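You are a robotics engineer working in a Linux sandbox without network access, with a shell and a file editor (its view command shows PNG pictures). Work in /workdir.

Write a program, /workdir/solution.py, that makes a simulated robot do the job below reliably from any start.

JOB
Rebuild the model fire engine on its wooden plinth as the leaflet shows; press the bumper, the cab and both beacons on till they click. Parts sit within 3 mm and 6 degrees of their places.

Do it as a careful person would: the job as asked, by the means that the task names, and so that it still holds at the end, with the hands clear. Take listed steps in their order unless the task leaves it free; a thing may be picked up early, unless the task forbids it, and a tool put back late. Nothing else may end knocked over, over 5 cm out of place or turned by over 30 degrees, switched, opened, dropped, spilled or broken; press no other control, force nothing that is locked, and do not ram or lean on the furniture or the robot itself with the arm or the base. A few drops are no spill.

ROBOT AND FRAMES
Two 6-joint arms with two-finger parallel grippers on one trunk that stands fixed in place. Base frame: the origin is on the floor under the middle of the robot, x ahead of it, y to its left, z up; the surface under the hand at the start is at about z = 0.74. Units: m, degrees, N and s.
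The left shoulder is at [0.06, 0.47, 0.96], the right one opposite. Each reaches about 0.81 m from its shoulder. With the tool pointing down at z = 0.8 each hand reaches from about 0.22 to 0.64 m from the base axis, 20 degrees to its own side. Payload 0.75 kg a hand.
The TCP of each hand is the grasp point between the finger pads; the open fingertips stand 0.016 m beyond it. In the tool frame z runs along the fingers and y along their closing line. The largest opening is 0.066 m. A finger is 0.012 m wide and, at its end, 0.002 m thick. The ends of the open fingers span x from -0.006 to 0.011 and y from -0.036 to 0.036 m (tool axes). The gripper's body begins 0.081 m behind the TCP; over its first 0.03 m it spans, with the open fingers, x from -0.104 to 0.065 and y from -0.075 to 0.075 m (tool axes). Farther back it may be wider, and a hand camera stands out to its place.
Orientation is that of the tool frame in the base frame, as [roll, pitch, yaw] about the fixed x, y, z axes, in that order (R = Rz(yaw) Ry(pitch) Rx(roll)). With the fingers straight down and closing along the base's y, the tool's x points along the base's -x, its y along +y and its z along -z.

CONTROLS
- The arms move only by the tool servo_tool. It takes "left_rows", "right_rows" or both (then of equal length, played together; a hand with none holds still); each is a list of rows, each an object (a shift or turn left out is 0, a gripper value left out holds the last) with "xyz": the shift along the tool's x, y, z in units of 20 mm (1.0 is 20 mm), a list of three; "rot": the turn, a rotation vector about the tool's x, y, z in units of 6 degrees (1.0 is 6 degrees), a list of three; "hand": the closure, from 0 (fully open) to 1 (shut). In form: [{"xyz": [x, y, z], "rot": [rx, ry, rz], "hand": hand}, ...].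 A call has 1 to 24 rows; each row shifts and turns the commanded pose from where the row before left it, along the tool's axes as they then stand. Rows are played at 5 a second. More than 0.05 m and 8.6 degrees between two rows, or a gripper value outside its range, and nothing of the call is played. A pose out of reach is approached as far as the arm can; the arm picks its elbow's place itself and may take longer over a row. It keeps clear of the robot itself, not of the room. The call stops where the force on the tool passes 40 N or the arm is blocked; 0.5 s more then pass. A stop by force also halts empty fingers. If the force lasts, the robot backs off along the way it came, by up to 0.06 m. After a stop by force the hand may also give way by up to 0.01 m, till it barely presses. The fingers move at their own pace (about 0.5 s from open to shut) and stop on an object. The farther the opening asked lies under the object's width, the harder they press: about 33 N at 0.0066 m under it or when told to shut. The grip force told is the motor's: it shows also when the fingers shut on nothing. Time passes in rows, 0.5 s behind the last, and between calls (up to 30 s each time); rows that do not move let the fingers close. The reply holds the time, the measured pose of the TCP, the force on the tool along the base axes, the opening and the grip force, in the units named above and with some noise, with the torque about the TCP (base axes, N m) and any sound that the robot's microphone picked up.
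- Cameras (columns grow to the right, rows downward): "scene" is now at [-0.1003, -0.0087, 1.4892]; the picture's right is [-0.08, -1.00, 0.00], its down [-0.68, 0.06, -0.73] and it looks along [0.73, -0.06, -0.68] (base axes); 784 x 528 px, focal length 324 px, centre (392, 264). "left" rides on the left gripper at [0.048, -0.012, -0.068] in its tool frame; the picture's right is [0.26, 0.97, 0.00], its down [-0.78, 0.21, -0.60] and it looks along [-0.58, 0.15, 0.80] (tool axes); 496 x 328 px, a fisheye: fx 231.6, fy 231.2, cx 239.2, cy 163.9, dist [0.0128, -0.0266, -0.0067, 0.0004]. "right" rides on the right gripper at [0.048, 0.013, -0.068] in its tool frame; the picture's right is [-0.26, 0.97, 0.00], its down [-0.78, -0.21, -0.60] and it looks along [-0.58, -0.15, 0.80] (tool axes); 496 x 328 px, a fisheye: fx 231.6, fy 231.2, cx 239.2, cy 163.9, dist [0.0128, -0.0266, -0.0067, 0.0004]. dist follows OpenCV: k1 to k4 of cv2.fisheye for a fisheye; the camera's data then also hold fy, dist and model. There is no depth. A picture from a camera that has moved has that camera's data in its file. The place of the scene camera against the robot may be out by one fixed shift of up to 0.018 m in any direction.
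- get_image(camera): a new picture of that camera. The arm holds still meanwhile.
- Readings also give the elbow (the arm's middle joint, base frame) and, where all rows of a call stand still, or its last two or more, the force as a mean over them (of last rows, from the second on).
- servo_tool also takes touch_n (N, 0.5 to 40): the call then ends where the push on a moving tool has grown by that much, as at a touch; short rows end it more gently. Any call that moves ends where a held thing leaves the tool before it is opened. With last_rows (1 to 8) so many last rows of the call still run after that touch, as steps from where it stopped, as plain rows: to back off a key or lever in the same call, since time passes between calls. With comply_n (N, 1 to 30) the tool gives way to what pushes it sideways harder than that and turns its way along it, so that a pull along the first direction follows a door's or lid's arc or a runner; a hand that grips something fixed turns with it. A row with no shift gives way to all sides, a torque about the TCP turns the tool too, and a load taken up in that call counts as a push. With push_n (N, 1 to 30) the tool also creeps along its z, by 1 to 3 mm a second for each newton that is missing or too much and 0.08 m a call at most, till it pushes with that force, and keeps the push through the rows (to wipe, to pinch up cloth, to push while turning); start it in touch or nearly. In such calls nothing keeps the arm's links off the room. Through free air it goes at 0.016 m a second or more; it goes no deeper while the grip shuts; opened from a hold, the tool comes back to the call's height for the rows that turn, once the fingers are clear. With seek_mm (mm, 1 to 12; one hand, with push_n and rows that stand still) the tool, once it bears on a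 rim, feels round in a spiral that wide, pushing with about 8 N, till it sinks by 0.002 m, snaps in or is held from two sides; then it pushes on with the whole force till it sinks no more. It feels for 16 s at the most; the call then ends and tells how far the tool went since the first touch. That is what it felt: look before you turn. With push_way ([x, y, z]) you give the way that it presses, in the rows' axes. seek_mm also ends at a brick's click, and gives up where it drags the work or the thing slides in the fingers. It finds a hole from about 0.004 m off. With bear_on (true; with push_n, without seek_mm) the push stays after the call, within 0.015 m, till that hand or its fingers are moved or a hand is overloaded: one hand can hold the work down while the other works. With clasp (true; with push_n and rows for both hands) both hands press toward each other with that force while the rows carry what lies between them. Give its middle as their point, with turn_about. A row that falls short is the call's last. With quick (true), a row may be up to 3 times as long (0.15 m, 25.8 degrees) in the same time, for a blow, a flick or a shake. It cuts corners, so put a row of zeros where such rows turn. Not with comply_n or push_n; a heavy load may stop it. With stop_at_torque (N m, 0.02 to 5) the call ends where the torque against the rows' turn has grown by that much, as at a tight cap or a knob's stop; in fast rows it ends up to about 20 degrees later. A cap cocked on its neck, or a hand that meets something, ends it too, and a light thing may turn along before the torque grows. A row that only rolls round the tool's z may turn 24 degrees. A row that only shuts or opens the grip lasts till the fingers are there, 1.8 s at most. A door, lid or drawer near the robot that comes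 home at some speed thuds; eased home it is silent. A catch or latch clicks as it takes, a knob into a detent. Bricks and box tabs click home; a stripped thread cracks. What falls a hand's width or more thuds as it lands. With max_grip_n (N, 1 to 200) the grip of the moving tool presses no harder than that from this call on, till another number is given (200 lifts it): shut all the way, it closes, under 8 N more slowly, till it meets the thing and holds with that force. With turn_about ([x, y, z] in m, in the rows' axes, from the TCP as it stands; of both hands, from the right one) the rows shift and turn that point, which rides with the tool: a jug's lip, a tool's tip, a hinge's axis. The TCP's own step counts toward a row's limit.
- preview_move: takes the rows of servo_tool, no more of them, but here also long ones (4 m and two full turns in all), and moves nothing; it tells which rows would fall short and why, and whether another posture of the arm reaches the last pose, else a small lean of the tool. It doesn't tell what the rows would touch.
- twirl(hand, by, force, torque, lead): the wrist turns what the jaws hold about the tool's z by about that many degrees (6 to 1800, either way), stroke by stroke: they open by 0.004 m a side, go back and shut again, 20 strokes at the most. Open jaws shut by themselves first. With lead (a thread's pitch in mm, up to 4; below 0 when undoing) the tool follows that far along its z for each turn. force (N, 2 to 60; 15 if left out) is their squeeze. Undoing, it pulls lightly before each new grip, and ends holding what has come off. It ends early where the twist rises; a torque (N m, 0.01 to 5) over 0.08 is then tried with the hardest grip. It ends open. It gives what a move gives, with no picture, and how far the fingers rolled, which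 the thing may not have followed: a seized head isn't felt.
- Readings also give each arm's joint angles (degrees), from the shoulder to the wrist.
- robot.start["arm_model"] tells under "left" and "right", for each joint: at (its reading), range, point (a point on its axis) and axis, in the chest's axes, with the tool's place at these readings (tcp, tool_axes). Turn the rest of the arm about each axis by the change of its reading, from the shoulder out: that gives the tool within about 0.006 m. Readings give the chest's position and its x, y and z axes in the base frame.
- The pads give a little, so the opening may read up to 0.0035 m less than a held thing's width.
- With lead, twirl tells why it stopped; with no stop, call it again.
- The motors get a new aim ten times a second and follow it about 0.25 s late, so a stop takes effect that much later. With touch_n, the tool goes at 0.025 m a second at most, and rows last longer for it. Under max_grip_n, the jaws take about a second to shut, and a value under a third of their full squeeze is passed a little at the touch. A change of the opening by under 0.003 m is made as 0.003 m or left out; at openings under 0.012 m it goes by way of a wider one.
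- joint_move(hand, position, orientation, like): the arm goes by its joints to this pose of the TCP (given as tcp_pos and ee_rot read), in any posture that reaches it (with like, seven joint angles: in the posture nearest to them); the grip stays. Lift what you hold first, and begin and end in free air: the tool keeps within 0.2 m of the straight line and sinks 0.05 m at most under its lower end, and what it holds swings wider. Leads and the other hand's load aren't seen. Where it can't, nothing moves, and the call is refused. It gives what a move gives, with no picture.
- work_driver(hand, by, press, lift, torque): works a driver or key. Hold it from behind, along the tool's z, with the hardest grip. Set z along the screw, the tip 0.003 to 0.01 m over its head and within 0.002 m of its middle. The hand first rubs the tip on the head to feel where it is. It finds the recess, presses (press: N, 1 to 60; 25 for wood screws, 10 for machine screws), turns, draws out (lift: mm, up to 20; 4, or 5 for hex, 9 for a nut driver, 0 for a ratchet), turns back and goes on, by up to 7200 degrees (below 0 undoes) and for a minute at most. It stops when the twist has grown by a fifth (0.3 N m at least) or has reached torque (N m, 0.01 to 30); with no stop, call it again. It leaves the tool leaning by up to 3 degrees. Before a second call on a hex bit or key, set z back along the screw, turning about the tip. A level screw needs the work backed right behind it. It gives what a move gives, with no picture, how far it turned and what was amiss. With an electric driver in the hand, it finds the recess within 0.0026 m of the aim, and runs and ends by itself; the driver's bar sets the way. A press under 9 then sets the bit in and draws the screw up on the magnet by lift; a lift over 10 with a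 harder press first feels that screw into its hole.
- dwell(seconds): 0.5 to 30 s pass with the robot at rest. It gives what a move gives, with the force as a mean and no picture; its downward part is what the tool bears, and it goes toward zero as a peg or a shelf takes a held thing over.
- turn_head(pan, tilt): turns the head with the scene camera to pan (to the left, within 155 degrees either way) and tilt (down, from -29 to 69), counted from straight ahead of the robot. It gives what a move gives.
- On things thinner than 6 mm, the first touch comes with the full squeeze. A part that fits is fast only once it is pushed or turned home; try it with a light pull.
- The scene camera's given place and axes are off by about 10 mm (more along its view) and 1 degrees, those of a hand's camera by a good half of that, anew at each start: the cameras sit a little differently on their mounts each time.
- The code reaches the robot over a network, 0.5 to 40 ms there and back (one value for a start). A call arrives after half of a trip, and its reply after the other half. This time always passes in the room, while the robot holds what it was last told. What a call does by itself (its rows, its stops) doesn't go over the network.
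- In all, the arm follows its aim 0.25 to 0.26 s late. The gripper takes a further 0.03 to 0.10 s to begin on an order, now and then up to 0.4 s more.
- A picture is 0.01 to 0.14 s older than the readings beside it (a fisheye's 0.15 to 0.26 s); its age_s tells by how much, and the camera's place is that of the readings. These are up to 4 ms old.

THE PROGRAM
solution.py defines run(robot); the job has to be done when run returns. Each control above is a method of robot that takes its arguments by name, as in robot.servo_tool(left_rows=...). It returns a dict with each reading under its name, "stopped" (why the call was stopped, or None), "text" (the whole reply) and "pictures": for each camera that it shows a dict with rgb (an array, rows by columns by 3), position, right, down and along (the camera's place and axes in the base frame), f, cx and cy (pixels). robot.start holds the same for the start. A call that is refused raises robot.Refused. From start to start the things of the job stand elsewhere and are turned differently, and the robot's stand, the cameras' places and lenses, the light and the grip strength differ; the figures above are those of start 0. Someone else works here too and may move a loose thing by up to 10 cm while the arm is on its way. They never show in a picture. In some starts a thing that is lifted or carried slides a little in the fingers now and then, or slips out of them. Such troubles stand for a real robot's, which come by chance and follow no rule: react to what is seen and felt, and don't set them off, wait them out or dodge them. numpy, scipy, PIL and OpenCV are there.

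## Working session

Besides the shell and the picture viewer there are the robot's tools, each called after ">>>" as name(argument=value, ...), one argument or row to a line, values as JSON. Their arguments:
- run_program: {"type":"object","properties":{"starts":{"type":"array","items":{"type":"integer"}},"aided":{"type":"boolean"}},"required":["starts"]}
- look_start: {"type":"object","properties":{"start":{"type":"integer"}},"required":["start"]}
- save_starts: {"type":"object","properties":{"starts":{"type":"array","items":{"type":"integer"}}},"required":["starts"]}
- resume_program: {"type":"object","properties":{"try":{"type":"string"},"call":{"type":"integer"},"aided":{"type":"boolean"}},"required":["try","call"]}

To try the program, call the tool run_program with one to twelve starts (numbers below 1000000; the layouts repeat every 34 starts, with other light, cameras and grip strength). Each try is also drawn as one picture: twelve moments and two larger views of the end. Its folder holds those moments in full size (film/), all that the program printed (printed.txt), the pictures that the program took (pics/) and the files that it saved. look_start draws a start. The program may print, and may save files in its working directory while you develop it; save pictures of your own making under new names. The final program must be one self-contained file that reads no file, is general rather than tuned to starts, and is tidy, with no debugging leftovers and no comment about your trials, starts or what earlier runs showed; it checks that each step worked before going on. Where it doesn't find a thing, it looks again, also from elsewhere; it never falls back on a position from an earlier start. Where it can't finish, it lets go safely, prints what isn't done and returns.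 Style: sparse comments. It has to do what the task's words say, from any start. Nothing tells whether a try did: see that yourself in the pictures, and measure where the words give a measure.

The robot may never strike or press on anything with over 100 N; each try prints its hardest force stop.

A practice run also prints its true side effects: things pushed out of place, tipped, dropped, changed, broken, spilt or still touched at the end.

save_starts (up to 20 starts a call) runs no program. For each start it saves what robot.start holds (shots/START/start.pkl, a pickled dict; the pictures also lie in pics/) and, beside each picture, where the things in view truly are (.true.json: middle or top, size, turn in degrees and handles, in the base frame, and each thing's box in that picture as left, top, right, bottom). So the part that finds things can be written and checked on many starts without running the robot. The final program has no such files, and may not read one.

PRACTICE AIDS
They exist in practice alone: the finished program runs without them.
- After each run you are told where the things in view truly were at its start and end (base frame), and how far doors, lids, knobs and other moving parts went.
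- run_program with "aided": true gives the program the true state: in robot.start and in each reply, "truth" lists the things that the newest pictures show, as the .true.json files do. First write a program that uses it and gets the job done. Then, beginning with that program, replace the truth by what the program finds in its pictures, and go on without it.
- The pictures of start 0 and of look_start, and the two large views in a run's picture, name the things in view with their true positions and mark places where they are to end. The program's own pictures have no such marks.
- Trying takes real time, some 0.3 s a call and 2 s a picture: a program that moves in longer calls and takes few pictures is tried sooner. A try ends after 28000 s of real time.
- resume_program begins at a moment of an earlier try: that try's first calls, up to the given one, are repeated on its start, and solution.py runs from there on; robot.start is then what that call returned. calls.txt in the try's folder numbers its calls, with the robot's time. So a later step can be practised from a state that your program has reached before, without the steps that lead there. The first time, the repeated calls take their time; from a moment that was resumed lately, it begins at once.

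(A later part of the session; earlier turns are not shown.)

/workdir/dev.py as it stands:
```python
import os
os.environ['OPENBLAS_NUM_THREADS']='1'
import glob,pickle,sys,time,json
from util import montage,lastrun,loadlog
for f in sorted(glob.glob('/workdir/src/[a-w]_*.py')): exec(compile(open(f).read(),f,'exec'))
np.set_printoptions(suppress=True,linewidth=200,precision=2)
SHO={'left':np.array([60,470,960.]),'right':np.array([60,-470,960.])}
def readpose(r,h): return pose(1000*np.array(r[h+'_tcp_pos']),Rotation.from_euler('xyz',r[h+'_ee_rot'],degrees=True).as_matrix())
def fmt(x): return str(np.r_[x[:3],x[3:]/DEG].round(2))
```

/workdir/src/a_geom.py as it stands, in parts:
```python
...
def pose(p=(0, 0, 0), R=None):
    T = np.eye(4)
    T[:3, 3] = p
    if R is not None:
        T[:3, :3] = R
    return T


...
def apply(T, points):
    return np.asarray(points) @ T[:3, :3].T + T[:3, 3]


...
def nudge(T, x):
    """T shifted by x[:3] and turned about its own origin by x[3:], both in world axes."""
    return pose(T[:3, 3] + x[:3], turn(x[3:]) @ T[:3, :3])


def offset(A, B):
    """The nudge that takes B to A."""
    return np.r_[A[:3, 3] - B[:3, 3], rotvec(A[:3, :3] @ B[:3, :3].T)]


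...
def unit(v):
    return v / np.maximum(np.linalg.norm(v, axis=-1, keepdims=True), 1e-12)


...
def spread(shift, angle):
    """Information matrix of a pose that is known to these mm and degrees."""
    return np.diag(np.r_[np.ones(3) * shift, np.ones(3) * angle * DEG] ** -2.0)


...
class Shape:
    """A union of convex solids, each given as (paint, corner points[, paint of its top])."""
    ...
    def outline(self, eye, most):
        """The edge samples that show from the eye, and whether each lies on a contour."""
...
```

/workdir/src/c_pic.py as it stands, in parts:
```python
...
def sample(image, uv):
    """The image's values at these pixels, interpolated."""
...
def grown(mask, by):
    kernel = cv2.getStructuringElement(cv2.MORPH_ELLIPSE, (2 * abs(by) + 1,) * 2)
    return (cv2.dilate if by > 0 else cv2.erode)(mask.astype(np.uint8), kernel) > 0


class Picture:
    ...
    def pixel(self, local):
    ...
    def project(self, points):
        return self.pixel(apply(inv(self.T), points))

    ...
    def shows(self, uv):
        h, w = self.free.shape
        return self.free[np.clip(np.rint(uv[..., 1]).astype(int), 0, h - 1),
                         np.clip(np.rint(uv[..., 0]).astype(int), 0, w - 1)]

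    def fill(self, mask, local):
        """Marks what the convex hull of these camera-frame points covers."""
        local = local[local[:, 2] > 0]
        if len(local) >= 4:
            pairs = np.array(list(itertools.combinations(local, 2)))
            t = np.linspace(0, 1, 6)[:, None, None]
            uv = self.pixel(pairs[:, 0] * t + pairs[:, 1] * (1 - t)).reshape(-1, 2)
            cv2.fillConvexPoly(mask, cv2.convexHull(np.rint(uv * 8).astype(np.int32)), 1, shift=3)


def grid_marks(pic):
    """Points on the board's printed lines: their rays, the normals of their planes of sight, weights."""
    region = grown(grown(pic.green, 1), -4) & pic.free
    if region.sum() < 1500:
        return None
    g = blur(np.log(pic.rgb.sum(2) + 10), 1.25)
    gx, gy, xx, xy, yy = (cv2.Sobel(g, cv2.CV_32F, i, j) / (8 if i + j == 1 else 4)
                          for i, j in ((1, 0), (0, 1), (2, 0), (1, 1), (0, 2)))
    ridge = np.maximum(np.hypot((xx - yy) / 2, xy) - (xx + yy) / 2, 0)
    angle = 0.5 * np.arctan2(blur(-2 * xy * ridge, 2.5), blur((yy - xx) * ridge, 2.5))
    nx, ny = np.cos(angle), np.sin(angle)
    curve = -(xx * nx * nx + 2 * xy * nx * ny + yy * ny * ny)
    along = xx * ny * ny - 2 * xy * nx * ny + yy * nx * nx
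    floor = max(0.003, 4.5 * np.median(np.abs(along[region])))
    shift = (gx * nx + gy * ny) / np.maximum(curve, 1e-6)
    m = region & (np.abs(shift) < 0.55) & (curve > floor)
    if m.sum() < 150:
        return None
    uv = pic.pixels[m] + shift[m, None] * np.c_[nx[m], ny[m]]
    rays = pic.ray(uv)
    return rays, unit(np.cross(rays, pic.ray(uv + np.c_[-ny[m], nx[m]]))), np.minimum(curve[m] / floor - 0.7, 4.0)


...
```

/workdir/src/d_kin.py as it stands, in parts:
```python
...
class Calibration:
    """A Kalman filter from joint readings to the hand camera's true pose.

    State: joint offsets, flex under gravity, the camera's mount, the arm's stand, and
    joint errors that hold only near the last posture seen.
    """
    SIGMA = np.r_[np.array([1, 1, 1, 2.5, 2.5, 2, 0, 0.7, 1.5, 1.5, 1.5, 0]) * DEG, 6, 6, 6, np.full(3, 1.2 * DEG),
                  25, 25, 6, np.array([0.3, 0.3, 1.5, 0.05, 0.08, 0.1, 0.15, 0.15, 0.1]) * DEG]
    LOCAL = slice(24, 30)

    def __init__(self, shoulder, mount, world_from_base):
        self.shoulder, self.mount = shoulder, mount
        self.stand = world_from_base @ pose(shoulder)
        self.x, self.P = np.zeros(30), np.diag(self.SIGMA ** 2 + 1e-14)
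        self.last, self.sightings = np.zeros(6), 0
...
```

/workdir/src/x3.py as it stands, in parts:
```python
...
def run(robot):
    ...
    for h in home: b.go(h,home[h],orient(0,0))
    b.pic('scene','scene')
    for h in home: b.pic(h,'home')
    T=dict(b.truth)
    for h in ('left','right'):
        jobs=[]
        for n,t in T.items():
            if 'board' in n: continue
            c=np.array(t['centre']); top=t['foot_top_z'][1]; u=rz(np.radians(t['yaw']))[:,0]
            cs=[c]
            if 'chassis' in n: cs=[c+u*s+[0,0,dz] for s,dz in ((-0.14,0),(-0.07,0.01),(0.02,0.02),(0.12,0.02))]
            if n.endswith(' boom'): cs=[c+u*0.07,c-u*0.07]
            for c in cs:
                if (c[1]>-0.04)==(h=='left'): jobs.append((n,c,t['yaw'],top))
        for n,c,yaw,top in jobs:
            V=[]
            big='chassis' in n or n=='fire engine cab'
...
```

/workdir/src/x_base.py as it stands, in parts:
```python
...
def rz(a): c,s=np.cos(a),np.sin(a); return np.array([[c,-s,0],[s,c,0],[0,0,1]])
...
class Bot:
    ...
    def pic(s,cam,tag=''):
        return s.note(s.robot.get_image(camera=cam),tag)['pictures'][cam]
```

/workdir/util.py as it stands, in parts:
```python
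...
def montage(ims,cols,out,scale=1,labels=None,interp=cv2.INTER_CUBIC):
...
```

View /workdir/v/a.png

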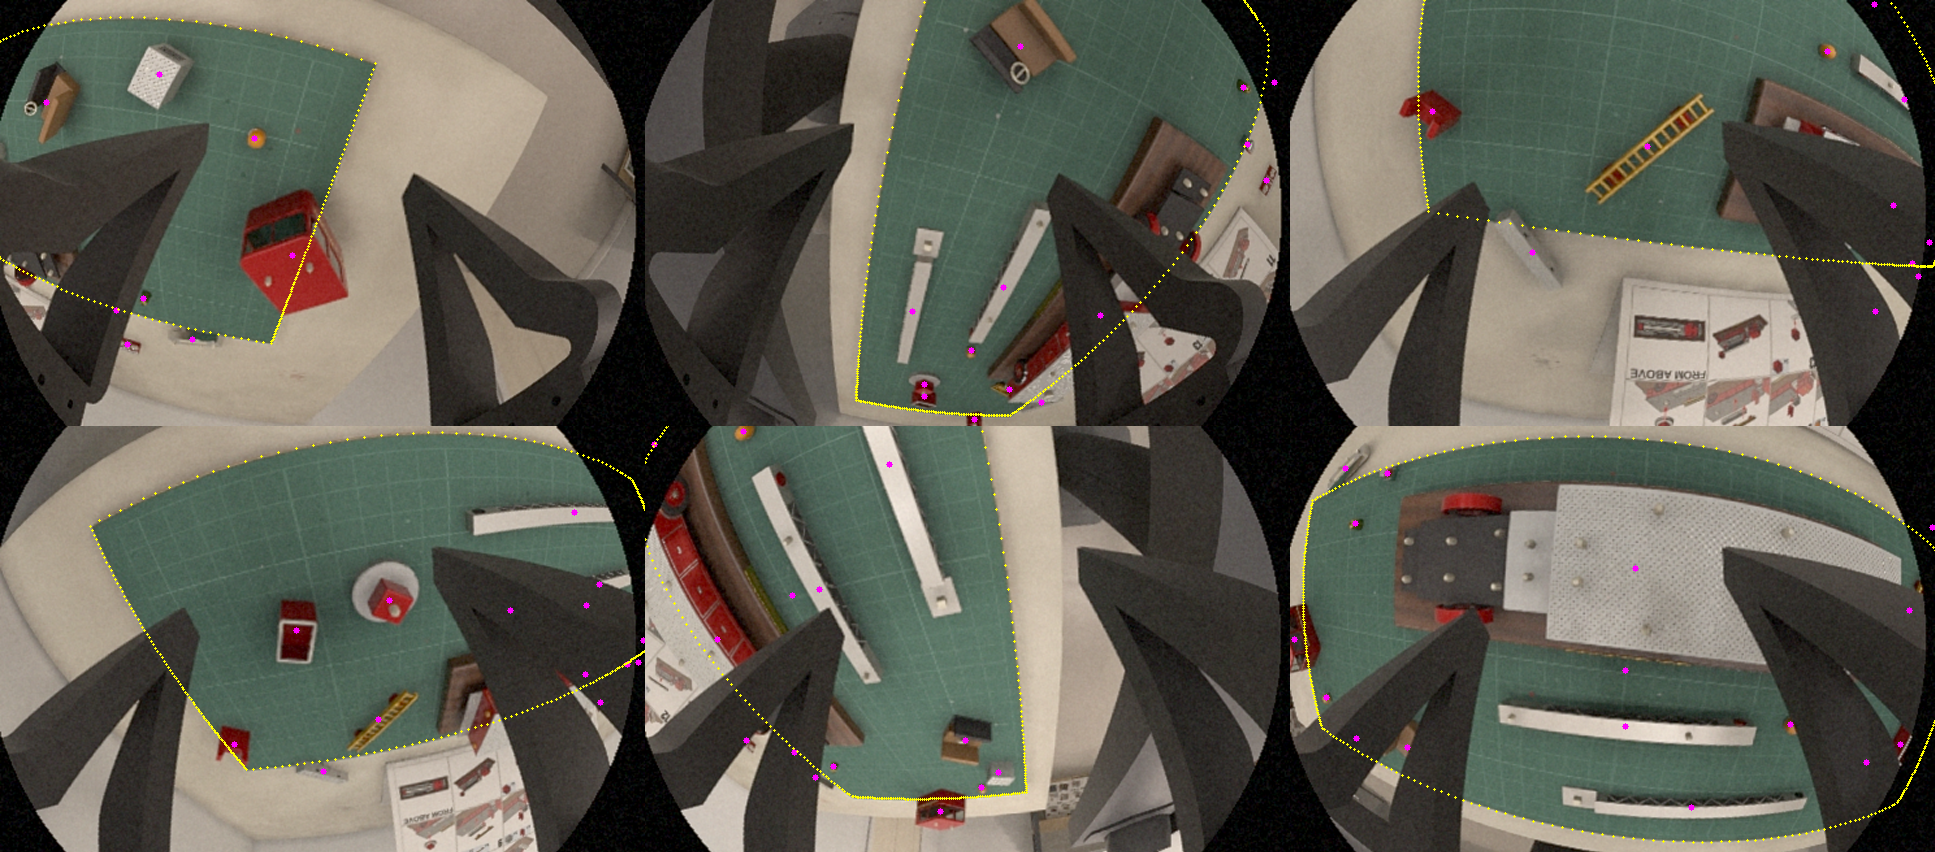

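```bash
cd /workdir; python - <<'E'
s=open('src/d_kin.py').read()
s=s.replace("* DEG, 6, 6, 6, np.full(3, 1.2 * DEG)","* DEG, 8, 6, 9, np.full(3, 1.2 * DEG)")
open('src/d_kin.py','w').write(s)
E
python prep.py q runs/008_start2 runs/008_start8 runs/008_start9 runs/007_start17 runs/007_start23 | cut -c1-200
cat > t1.py <<'E'
from dev import *
ims=[]
V=pickle.load(open('runs/008_start8/views.pkl','rb'))
for v in V:
    if v['i'] not in (92,96,102,116): continue
    im=(255*np.clip(v['data']['rgb']/255*2.0,0,1)**.8).astype(np.uint8)
    im=cv2.resize(im,None,fx=2,fy=2,interpolation=cv2.INTER_CUBIC)
    for x in range(0,496,50): cv2.line(im,(2*x,0),(2*x,8),(255,255,0)); cv2.putText(im,str(x),(2*x+2,20),0,.4,(255,255,0))
    for x in range(0,328,50): cv2.line(im,(0,2*x),(8,2*x),(255,255,0)); cv2.putText(im,str(x),(10,2*x+4),0,.4,(255,255,0))
    ims.append(im); print(v['i'],v['width'])
montage(ims,2,'v/a.png')
E
python t1.py
```

```text
runs/008_start2 left off [-0.13  0.04 -0.03  1.39  1.83 -1.65] flex [ 0.   -0.35  0.09  0.15] mount [-2.83  1.77 -0.05 -0.04  0.01 -0.66] stand [ 5.8  -0.15  1.56  0.17  0.17 -0.29] n 14 14
runs/008_start2 right off [-0.02  0.11 -0.58  0.96 -3.44 -2.37] flex [ 0.05 -0.69  0.13  0.15] mount [-9.57 -1.39 16.57  0.36 -0.26 -1.33] stand [-15.96  -4.22  -1.24   0.05   0.15  -0.04] n 14 14
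runs/008_start8 left off [ 0.22  0.17  0.01 -3.13  0.57  4.14] flex [ 0.08 -0.19 -0.    0.09] mount [-2.59  1.31 -2.63  0.13 -0.64  1.58] stand [ 3.36  4.92  1.81  0.07 -0.13  0.51] n 10 14
runs/008_start8 right off [-0.15 -0.02  0.37  0.68  2.07 -1.44] flex [ 0.11 -0.67  0.02 -0.09] mount [-4.89  1.63  6.12 -0.23 -0.12 -0.71] stand [ 6.11  1.09  0.5   0.03 -0.09 -0.35] n 14 14
runs/008_start9 left off [ 0.22  0.03 -0.1  -2.36  0.13  2.19] flex [ 0.01 -0.38  0.16  0.17] mount [ 4.42  2.49 -5.6   0.28 -0.53  0.72] stand [-0.33  3.72  1.69 -0.14  0.12  0.48] n 14 14
runs/008_start9 right off [-0.17 -0.02 -0.24  2.04  2.52  0.17] flex [-0.17 -0.07  0.26  0.23] mount [-12.01  -1.26   1.15   0.02  -0.19  -0.76] stand [ 7.35 -3.4   1.11  0.09  0.29 -0.4 ] n 14 14
runs/007_start17 left off [-0.33  0.01  0.36  2.06  0.62 -0.25] flex [ 0.28 -1.51 -0.24 -0.43] mount [-3.43  1.42  4.5  -0.83 -0.7  -0.15] stand [ 5.98  2.26 -0.1   0.3  -0.21 -0.82] n 72 72
runs/007_start17 right off [ 0.03 -0.4   0.19 -1.45  1.74 -0.86] flex [ 0.34 -1.46  0.22 -0.21] mount [-4.09  6.65  6.68  0.33  0.29 -0.56] stand [ 1.28  3.36 -0.41 -0.12  0.31 -0.03] n 56 56
runs/007_start23 left off [-0.21 -0.16  0.47  1.5   2.72 -2.22] flex [ 0.32 -1.1  -0.16 -0.82] mount [-3.   -4.55 -1.96  0.77  0.07 -0.44] stand [12.56  0.72  0.41  0.08 -0.13 -0.48] n 49 51
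runs/007_start23 right off [-0.35 -0.25  0.98  3.46  1.97  1.54] flex [ 0.52 -2.08  0.09 -0.71] mount [-2.89  0.53 -5.67 -0.41  0.01  0.44] stand [ 6.6  -2.29 -0.23  0.13 -0.32 -0.88] n 72 72
92 66.0
96 33.0
102 0.0
116 66.0
```

View /workdir/v/a.png

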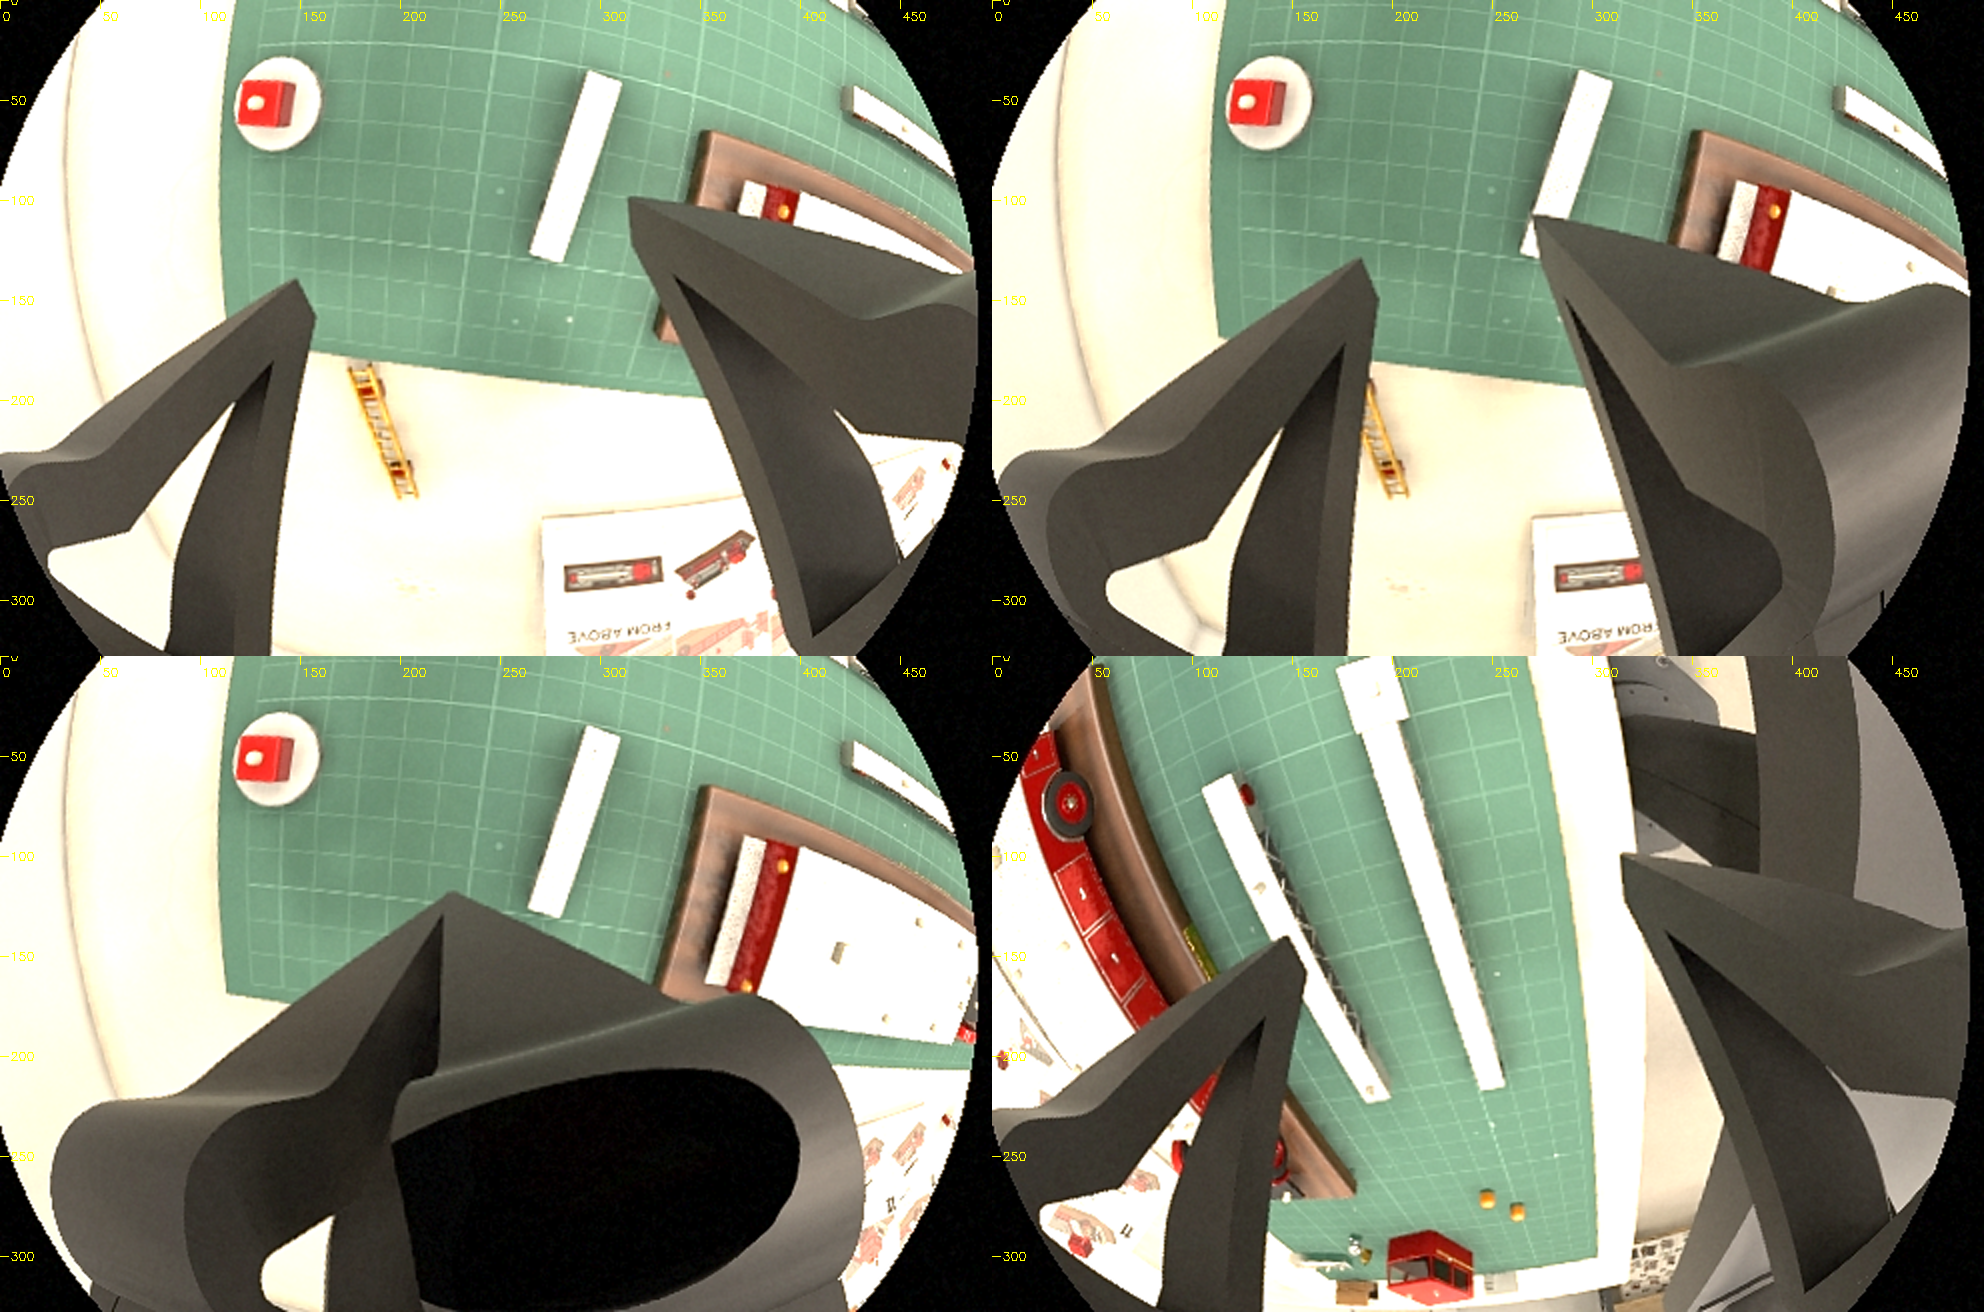

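```bash
cd /workdir; cat > t1.py <<'E'
from dev import *
V=pickle.load(open('runs/008_start8/views.pkl','rb'))
v=[v for v in V if v['i']==92][0]; pic=Picture(v['data']); M=v['mount']; print(M[:3,3])
def ray(uv,w,side):
    d=M[:3,:3]@pic.ray(np.array(uv,float)); o=M[:3,3].copy()
    o[1]=o[1]*side-w/2; d[1]*=side
    return o,d
def tri(*obs):
    A=np.zeros((3,3)); b=np.zeros(3)
    for ob in obs:
        o,d=ray(*ob); P=np.eye(3)-np.outer(d,d); A+=P; b+=P@o
    p=np.linalg.solve(A,b)
    return p,[round(float(np.linalg.norm(np.cross(p-ray(*ob)[0],ray(*ob)[1]))),1) for ob in obs]
def onpad(*ob):
    o,d=ray(*ob); return o-d*o[1]/d[1]
print('tipA',tri(((314.5,98.5),66,1),((148,139.5),66,-1),((271.5,107.5),33,1),((184.5,129),33,-1)))
print('tipB',tri(((315.5,121),66,1),((157.5,158),66,-1),((193.5,150),33,-1)))
print('hole apex',tri(((337,137),66,1),((137,180),66,-1),((287,149),33,1),((175.5,172),33,-1)))
print('knee front',tri(((430,159),66,1),((55,228),66,-1),((338,182),33,1),((97,221),33,-1)))
print('hole knee',tri(((430,216),66,1),((64,265),66,-1),((108,270),33,-1),((347,245),33,1)))
for uv in ((150,185),(143,230),(138,280),(135.5,325)): print('far inner edge',onpad(uv,66,-1))
for uv in ((335,160),(356,201),(375,252),(400,325)): print('near inner edge',onpad(uv,66,1))
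for uv in ((124,160),(100,187),(75,207),(48,228)): print('far pad/back edge',onpad(uv,66,-1))
E
python t1.py
```

```text
[ 42.72  13.85 -61.97]
tipA (array([ 7.21,  1.19, 18.18]), [0.5, 0.4, 0.2, 0.5])
tipB (array([-2.06,  0.48, 16.86]), [0.7, 0.3, 0.6])
hole apex (array([ 0.81,  2.83, -0.8 ]), [0.5, 0.1, 0.3, 0.2])
knee front (array([ 17.1 ,   7.36, -36.66]), [1.6, 0.6, 0.5, 1.0])
hole knee (array([  9.32,   7.03, -43.34]), [0.7, 0.0, 0.5, 0.2])
far inner edge [-4.03  0.    0.96]
far inner edge [ -8.93   0.   -17.09]
far inner edge [-13.58   0.   -34.18]
far inner edge [-17.1    0.   -48.89]
near inner edge [-2.37  0.   -7.52]
near inner edge [ -2.47   0.   -25.13]
near inner edge [ -4.38   0.   -39.6 ]
near inner edge [ -3.42   0.   -58.35]
far pad/back edge [12.27  0.   -4.52]
far pad/back edge [ 14.59   0.   -20.51]
far pad/back edge [ 18.1    0.   -31.71]
far pad/back edge [ 21.62   0.   -41.6 ]
```

```bash
cd /workdir; cat > src/e_fit.py <<'E'


# Fitting shapes to pictures

def edge_hits(pic, points, tangents, reach):
    """The picture's edges across these outline points.

    Gives which points show, how a point's motion moves it across its edge (px per mm),
    and the offsets and strengths of the three best edges near each.
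    """
    moved = pic.project(points[:, None] + np.concatenate([np.zeros((len(points), 1, 3)), 0.01 * tangents[:, None],
                                                          np.tile(0.01 * np.eye(3), (len(points), 1, 1))], 1))
    uv, along = moved[:, 0], unit(moved[:, 1] - moved[:, 0])
    across = along[:, ::-1] * [1, -1]
    slope = ((moved[:, 2:] - uv[:, None]) * across[:, None]).sum(2) * 100
    steps = np.arange(-reach - 1, reach + 1.1, 0.5)
    line = uv[:, None] + steps[:, None] * across[:, None]
    profile = sum(sample(pic.smooth, line + k * along[:, None]) for k in (-1.2, 0, 1.2)) / 3
    rise = np.linalg.norm(profile[:, 2:] - profile[:, :-2], axis=2)
    a, b, c = rise[:, :-2], rise[:, 1:-1], rise[:, 2:]
    peak = (b > a) & (b >= c) & pic.shows(line[:, 2:-2])
    strength = peak * np.clip((b - 1.5) / (12 + 0.08 * profile[:, 2:-2].mean(2)), 0, 1) ** 0.7
    place = steps[2:-2] + 0.25 * (a - c) / np.minimum(a - 2 * b + c, -1e-6) * peak
    best = np.argsort(-strength / (1 + (place / reach) ** 2), axis=1)[:, :3]
    return pic.shows(uv), slope, np.take_along_axis(place, best, 1), np.take_along_axis(strength, best, 1)


def solve_edges(J, places, strengths, prior, pull, scales):
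    """The step that lays outline points on edges, its information, and each point's support."""
    x, i = np.zeros(J.shape[1]), np.arange(len(J))
    for scale in scales:
        r = places - (J @ x)[:, None]
        w = strengths / (1 + (r / scale) ** 2) ** 2
        k = w.argmax(1)
        info = J.T @ (J * w[i, k, None])
        x = np.linalg.solve(info + prior, J.T @ (w[i, k] * places[i, k]) + prior @ pull)
    return x, info, (np.minimum(2 * strengths, 1) * np.exp(-(places - (J @ x)[:, None]) ** 2)).max(1)
E
cat > mfit.py <<'E'
from dev import *
def wire(pic,shape,T,sc=3,box=None,gam=.7,col=(0,255,255),im=None,most=3000):
    if im is None:
        im=(255*np.clip(pic.rgb/255*1.15,0,1)**gam).astype(np.uint8)
        im=cv2.resize(im,None,fx=sc,fy=sc,interpolation=cv2.INTER_CUBIC)
    e,_=shape.outline(inv(T)[:3]@np.r_[pic.T[:3,3],1],most)
    uv=pic.project(apply(T,e[:,:3])); uv=uv[pic.shows(uv)]
    for u in np.rint((uv+.5)*sc-.5).astype(int):
        if 0<=u[0]<im.shape[1] and 0<=u[1]<im.shape[0]: im[u[1],u[0]]=col
    return im
def dpoints(build,P,free,e):
    base=build(**P); out=[]
    for k in free:
        Q=dict(P); Q[k]+=0.01; new=build(**Q)
        D=[(np.asarray(n[1])-np.asarray(b[1]))*100 for n,b in zip(new,base)]
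        off=np.cumsum([0]+[len(d) for d in D]); D=np.vstack(D); o=off[e[:,13].astype(int)]
        out.append(D[o+e[:,14].astype(int)]*(1-e[:,16:17])+D[o+e[:,15].astype(int)]*e[:,16:17])
    return np.stack(out,2) if out else np.zeros((len(e),3,0))
def mfit(build,P,free,groups,reaches=(5,4,3,2,2),sig=2.0,most=500,keep=None):
    """groups: list of dict(T=, prior=, pics=[(pic, extra)]) ; pose of shape = T@extra"""
    P=dict(P); P0=dict(P); n=len(free); N=n+6*len(groups)
    for g in groups: g.setdefault('T0',g['T'])
    for reach in reaches:
        S=Shape(build(**P)); Js=[];Ps=[];Ss=[]
        for gi,g in enumerate(groups):
            for pic,X in g['pics']:
                T=g['T']@X
                e,_=S.outline(apply(np.linalg.inv(T),pic.T[:3,3]),most)
                if keep: e=e[keep(e)]
                if len(e)<3: continue
                pts=apply(T,e[:,:3]); ok,sl,pl,st=edge_hits(pic,pts,e[:,3:6]@T[:3,:3].T,reach)
                J=np.zeros((len(e),N)); J[:,:n]=np.einsum('ij,ijk->ik',sl@T[:3,:3],dpoints(build,P,free,e))
                J[:,n+6*gi:n+6*gi+6]=np.c_[sl,np.cross(pts-g['T'][:3,3],sl)]
                Js.append(J[ok]);Ps.append(pl[ok]);Ss.append(st[ok])
        prior=np.zeros((N,N)); prior[:n,:n]=np.eye(n)/sig**2; pull=np.r_[[P0[k]-P[k] for k in free],np.zeros(N-n)]
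        for gi,g in enumerate(groups):
            s=slice(n+6*gi,n+6*gi+6); prior[s,s]=g['prior']; pull[s]=offset(g['T0'],g['T'])
        x,info,sup=solve_edges(np.vstack(Js),np.vstack(Ps),np.vstack(Ss),prior,pull,np.geomspace(reach*.6,max(.6,reach*.25),5))
        for k,d in zip(free,x): P[k]+=d
        for gi,g in enumerate(groups): g['T']=nudge(g['T'],x[n+6*gi:n+6*gi+6])
    sd=np.sqrt(np.diag(np.linalg.inv(info+prior)))
    print(', '.join('%s=%.1f'%(k,P[k])+('?' if s>.15 else '') for k,s in zip(free,sd)),'support %.2f'%sup.mean())
    return P
E
cat > ffit.py <<'E'
from mfit import *
def finger(x0=-2.5,x1=7.5,s0=1,s1=3,z0=17.5,X0=-14,X1=19,S0=6.5,S1=20,z1=-36,S2=6.5):
    return [(0,np.array([[x0,s0,z0],[x1,s0,z0],[x0,s1,z0],[x1,s1,z0],[X0,S0,z1],[X1,S0,z1],[X0,S1,z1],[X1,S1,z1]]))]
groups=[]
for run in ('008_start2','008_start8','008_start9'):
    V=pickle.load(open('runs/%s/views.pkl'%run,'rb'))
    for h in ('left','right'):
        vs=[v for v in V if v['h']==h and (v['tag'].startswith('fing') and v['width']>15 or v['tag']=='cal')][:8]
        g=dict(T=inv(vs[0]['mount']),prior=spread(.7,.7),pics=[],name=run+h)
        for v in vs:
            pic=Picture(v['data']); pic.T=np.eye(4)
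            for side in (1,-1): g['pics'].append((pic,pose([0,side*v['width']/2,0],np.diag([1,side,1]))))
        groups.append(g)
import inspect
P={k:p.default for k,p in inspect.signature(finger).parameters.items()}
keep=lambda e:(e[:,2]>-25)
P=mfit(finger,P,['x0','x1','s0','s1','z0','X0','X1','S0','S1'],groups,reaches=(14,10,8,6,4,3,2,2),keep=keep,sig=5)
for g in groups: print(g['name'],fmt(offset(inv(g['T']),inv(g['T0']))))
S=Shape(finger(**P),.5); ims=[]
for g,k in ((groups[3],0),(groups[3],2),(groups[1],3),(groups[4],1)):
    im=None
    for pic,X in g['pics'][2*k:2*k+2]: im=wire(pic,S,g['T']@X,sc=2,im=im,gam=.5)
    ims.append(im[120:560])
montage(ims,2,'v/a.png')
E
python ffit.py
```

```text
x0=-1.1?, x1=8.9?, s0=-0.0, s1=1.7, z0=16.0?, X0=-19.6?, X1=18.9?, S0=5.0, S1=25.1? support 0.83
008_start2left [-0.14  0.48  0.06  0.06  0.2   0.61]
008_start2right [-0.13  0.05  0.39 -0.17  0.07  1.34]
008_start8left [-0.7  -1.26  0.25  0.03  0.17 -1.79]
008_start8right [ 0.14 -0.22  0.28 -0.15  0.02  0.34]
008_start9left [-0.75 -1.11 -0.67 -0.1   0.23 -0.88]
008_start9right [-0.28  0.43 -1.05 -0.08  0.05  1.16]
```

View /workdir/v/a.png

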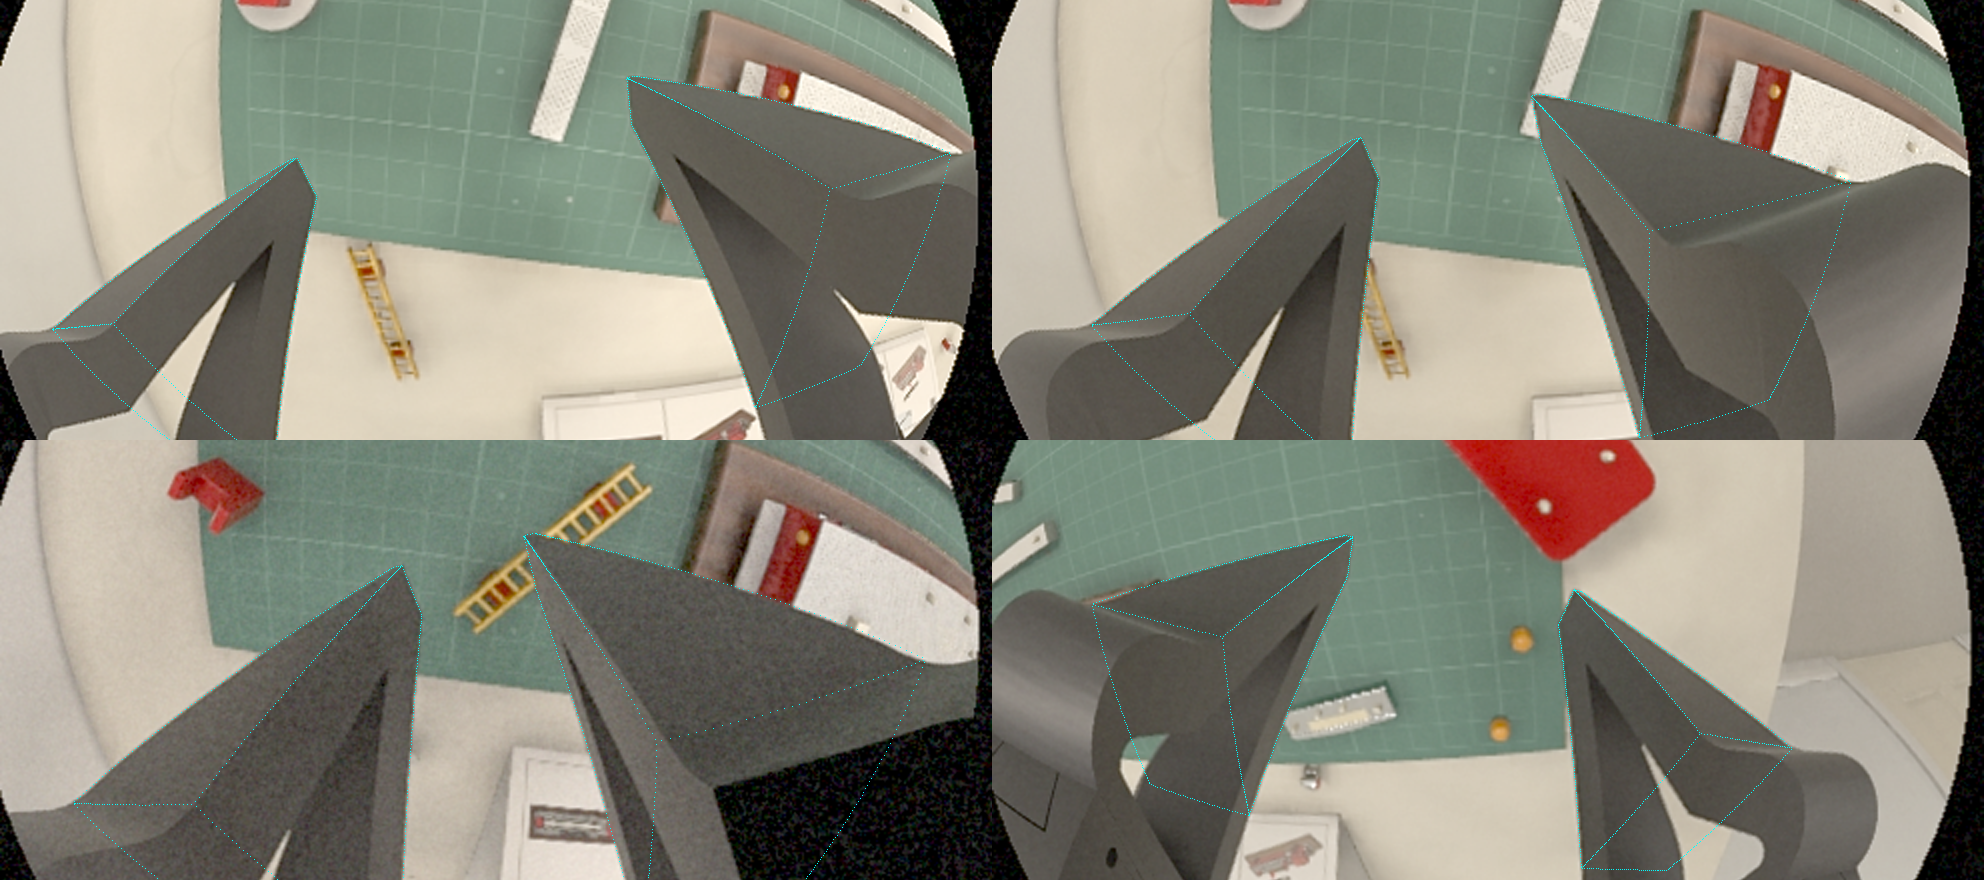

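```bash
cd /workdir
python - <<'E'
s=open('/workdir/src/c_pic.py').read()
i=s.index('    def fill'); j=s.index('def grid_marks')
s=s[:i]+'''    def covered(self, solids, T):
        """The pixels that these solids cover when they stand at T."""
        mask = np.zeros(self.free.shape, np.uint8)
        for _, points, *_ in solids:
            local = apply(inv(self.T) @ T, points)
            if len(local) <= 16:
                t = np.linspace(0, 1, 12)[:, None, None, None]
                local = (local[:, None] * t + local[None] * (1 - t)).reshape(-1, 3)
            local = local[local[:, 2] > 0.2 * np.linalg.norm(local, axis=1)]
            if len(local) >= 3:
                cv2.fillConvexPoly(mask, cv2.convexHull(np.rint(self.pixel(local) * 8).astype(np.int32)), 1, shift=3)
        return mask > 0


'''+s[j:]
open('/workdir/src/c_pic.py','w').write(s)
E
cat > ortho.py <<'E'
from mfit import *
FING=[(0,np.array([[x,s,16] for x in(-1.1,8.9) for s in (0,1.7)]+[[x,s,-36] for x in (-19.6,18.9) for s in (5,25)])),
      (0,np.array([[x,s,z] for x,z in ((18.9,-36),(31,-45),(36,-54),(36,-75),(-33,-75),(-19.6,-36)) for s in (5-(z+36)*.09,27)]))]
_V={}
def views(run):
    if run not in _V: _V[run]=pickle.load(open('/workdir/runs/%s/views.pkl'%run,'rb'))
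    return _V[run]
def getpic(v):
    if 'pic' not in v:
        pic=Picture(v['data']); pic.T=v['T']; tool=pic.T@inv(v['mount'])
        for side in (1,-1): pic.free&=~grown(pic.covered(FING,tool@pose([0,side*v['width']/2,0],np.diag([1,side,1]))),5)
        v['pic']=pic
    return v['pic']
def tpose(v,name):
    t=v['truth'][name]; return inv(v['B'])@pose([*np.array(t['centre'][:2])*1000,t['foot_top_z'][0]*1000],rz(t['yaw']*DEG))
def rect(pic,T,plane,off,ra,rb,sc,tick=10):
    a=np.arange(ra[0],ra[1],1/sc); b=np.arange(rb[1],rb[0],-1/sc); A,Bb=np.meshgrid(a,b); O=np.full_like(A,off)
    P=np.stack({'z':(A,Bb,O),'y':(A,O,Bb),'x':(O,A,Bb)}[plane],2)
    uv=pic.project(apply(T,P)).astype(np.float32)
    im=cv2.remap(pic.rgb,uv,None,cv2.INTER_CUBIC); im=(255*np.clip(im/255*1.15,0,1)**.7).astype(np.uint8)
    for x in np.arange(-300,300,tick):
        if ra[0]<=x<ra[1]: u=int((x-ra[0])*sc); cv2.line(im,(u,0),(u,6),(0,255,255)); x%(2*tick) or cv2.putText(im,str(x),(u-8,17),0,.35,(0,255,255))
        if rb[0]<x<=rb[1]: u=int((rb[1]-x)*sc); cv2.line(im,(0,u),(6,u),(0,255,255)); x%(2*tick) or cv2.putText(im,str(x),(7,u+4),0,.35,(0,255,255))
    return im
def best(runs,name,at,normal,n=1,only=None):
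    out=[]
    for run in runs:
        for v in views(run):
            if name not in v['truth'] or (only and not v['tag'].startswith(only)): continue
            T=tpose(v,name); p=apply(T,at); d=v['T'][:3,3]-p
            pic=Picture.__new__(Picture); loc=apply(inv(v['T']),p)
            if loc[2]<.75*np.linalg.norm(loc) or not getpic(v).shows(getpic(v).project(p)): continue
            out.append((max(unit(d)@T[:3,:3]@normal,0)/np.linalg.norm(d)**2,v,T))
    out.sort(key=lambda o:-o[0]); return [(getpic(v),T,v) for _,v,T in out[:n]]
R7=['007_start17','007_start23']
E
cat > t1.py <<'E'
from ortho import *
n='fire engine chassis'; ims=[]
for run in R7:
    print({str(v['truth'][n]['centre'])+str(v['truth'][n]['yaw']):v['i'] for v in views(run)[::-1]}, views(run)[0]['truth'][n])
for at,pl,off,ra,rb,nor in (([-140,0,30],'z',33,(-200,-20),(-60,60),[0,0,1]),([0,0,66],'z',66,(-90,90),(-60,60),[0,0,1]),([130,0,66],'z',66,(20,200),(-60,60),[0,0,1]),
   ([-140,-38,30],'y',-38,(-200,-20),(-20,100),[0,-1,0]),([0,-38,40],'y',-38,(-90,90),(-20,100),[0,-1,0]),([130,-38,40],'y',-38,(20,200),(-20,100),[0,-1,0])):
    for pic,T,v in best(R7,n,at,nor,1): ims.append(rect(pic,T,pl,off,ra,rb,3.6)); print(v['run'],v['i'],apply(inv(T),pic.T[:3,3]))
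montage(ims,3,'v/a.png')
E
python t1.py
```

```text
{'[0.501, -0.043, 0.784]-89.0': 242, '[0.493, -0.048, 0.784]-90.0': 27, '[0.496, -0.051, 0.784]-91.0': 4} {'name': 'fire engine chassis', 'centre': [0.496, -0.051, 0.784], 'size': [0.392, 0.112, 0.072], 'yaw': -91.0, 'tilt': 0, 'foot_top_z': [0.748, 0.82]}
{'[0.514, -0.088, 0.784]-93.0': 227, '[0.501, -0.094, 0.784]-91.0': 4} {'name': 'fire engine chassis', 'centre': [0.501, -0.094, 0.784], 'size': [0.392, 0.112, 0.072], 'yaw': -91.0, 'tilt': 0, 'foot_top_z': [0.748, 0.82]}
runs/007_start17 25 [-162.26  -26.21   92.8 ]
runs/007_start23 126 [-23.02  17.57 205.39]
runs/007_start23 140 [139.65  58.07 192.86]
runs/007_start17 106 [-117.14  -59.29   87.71]
runs/007_start23 223 [ -30.37 -158.7   122.81]
runs/007_start17 156 [144.26 -91.6  142.88]
```

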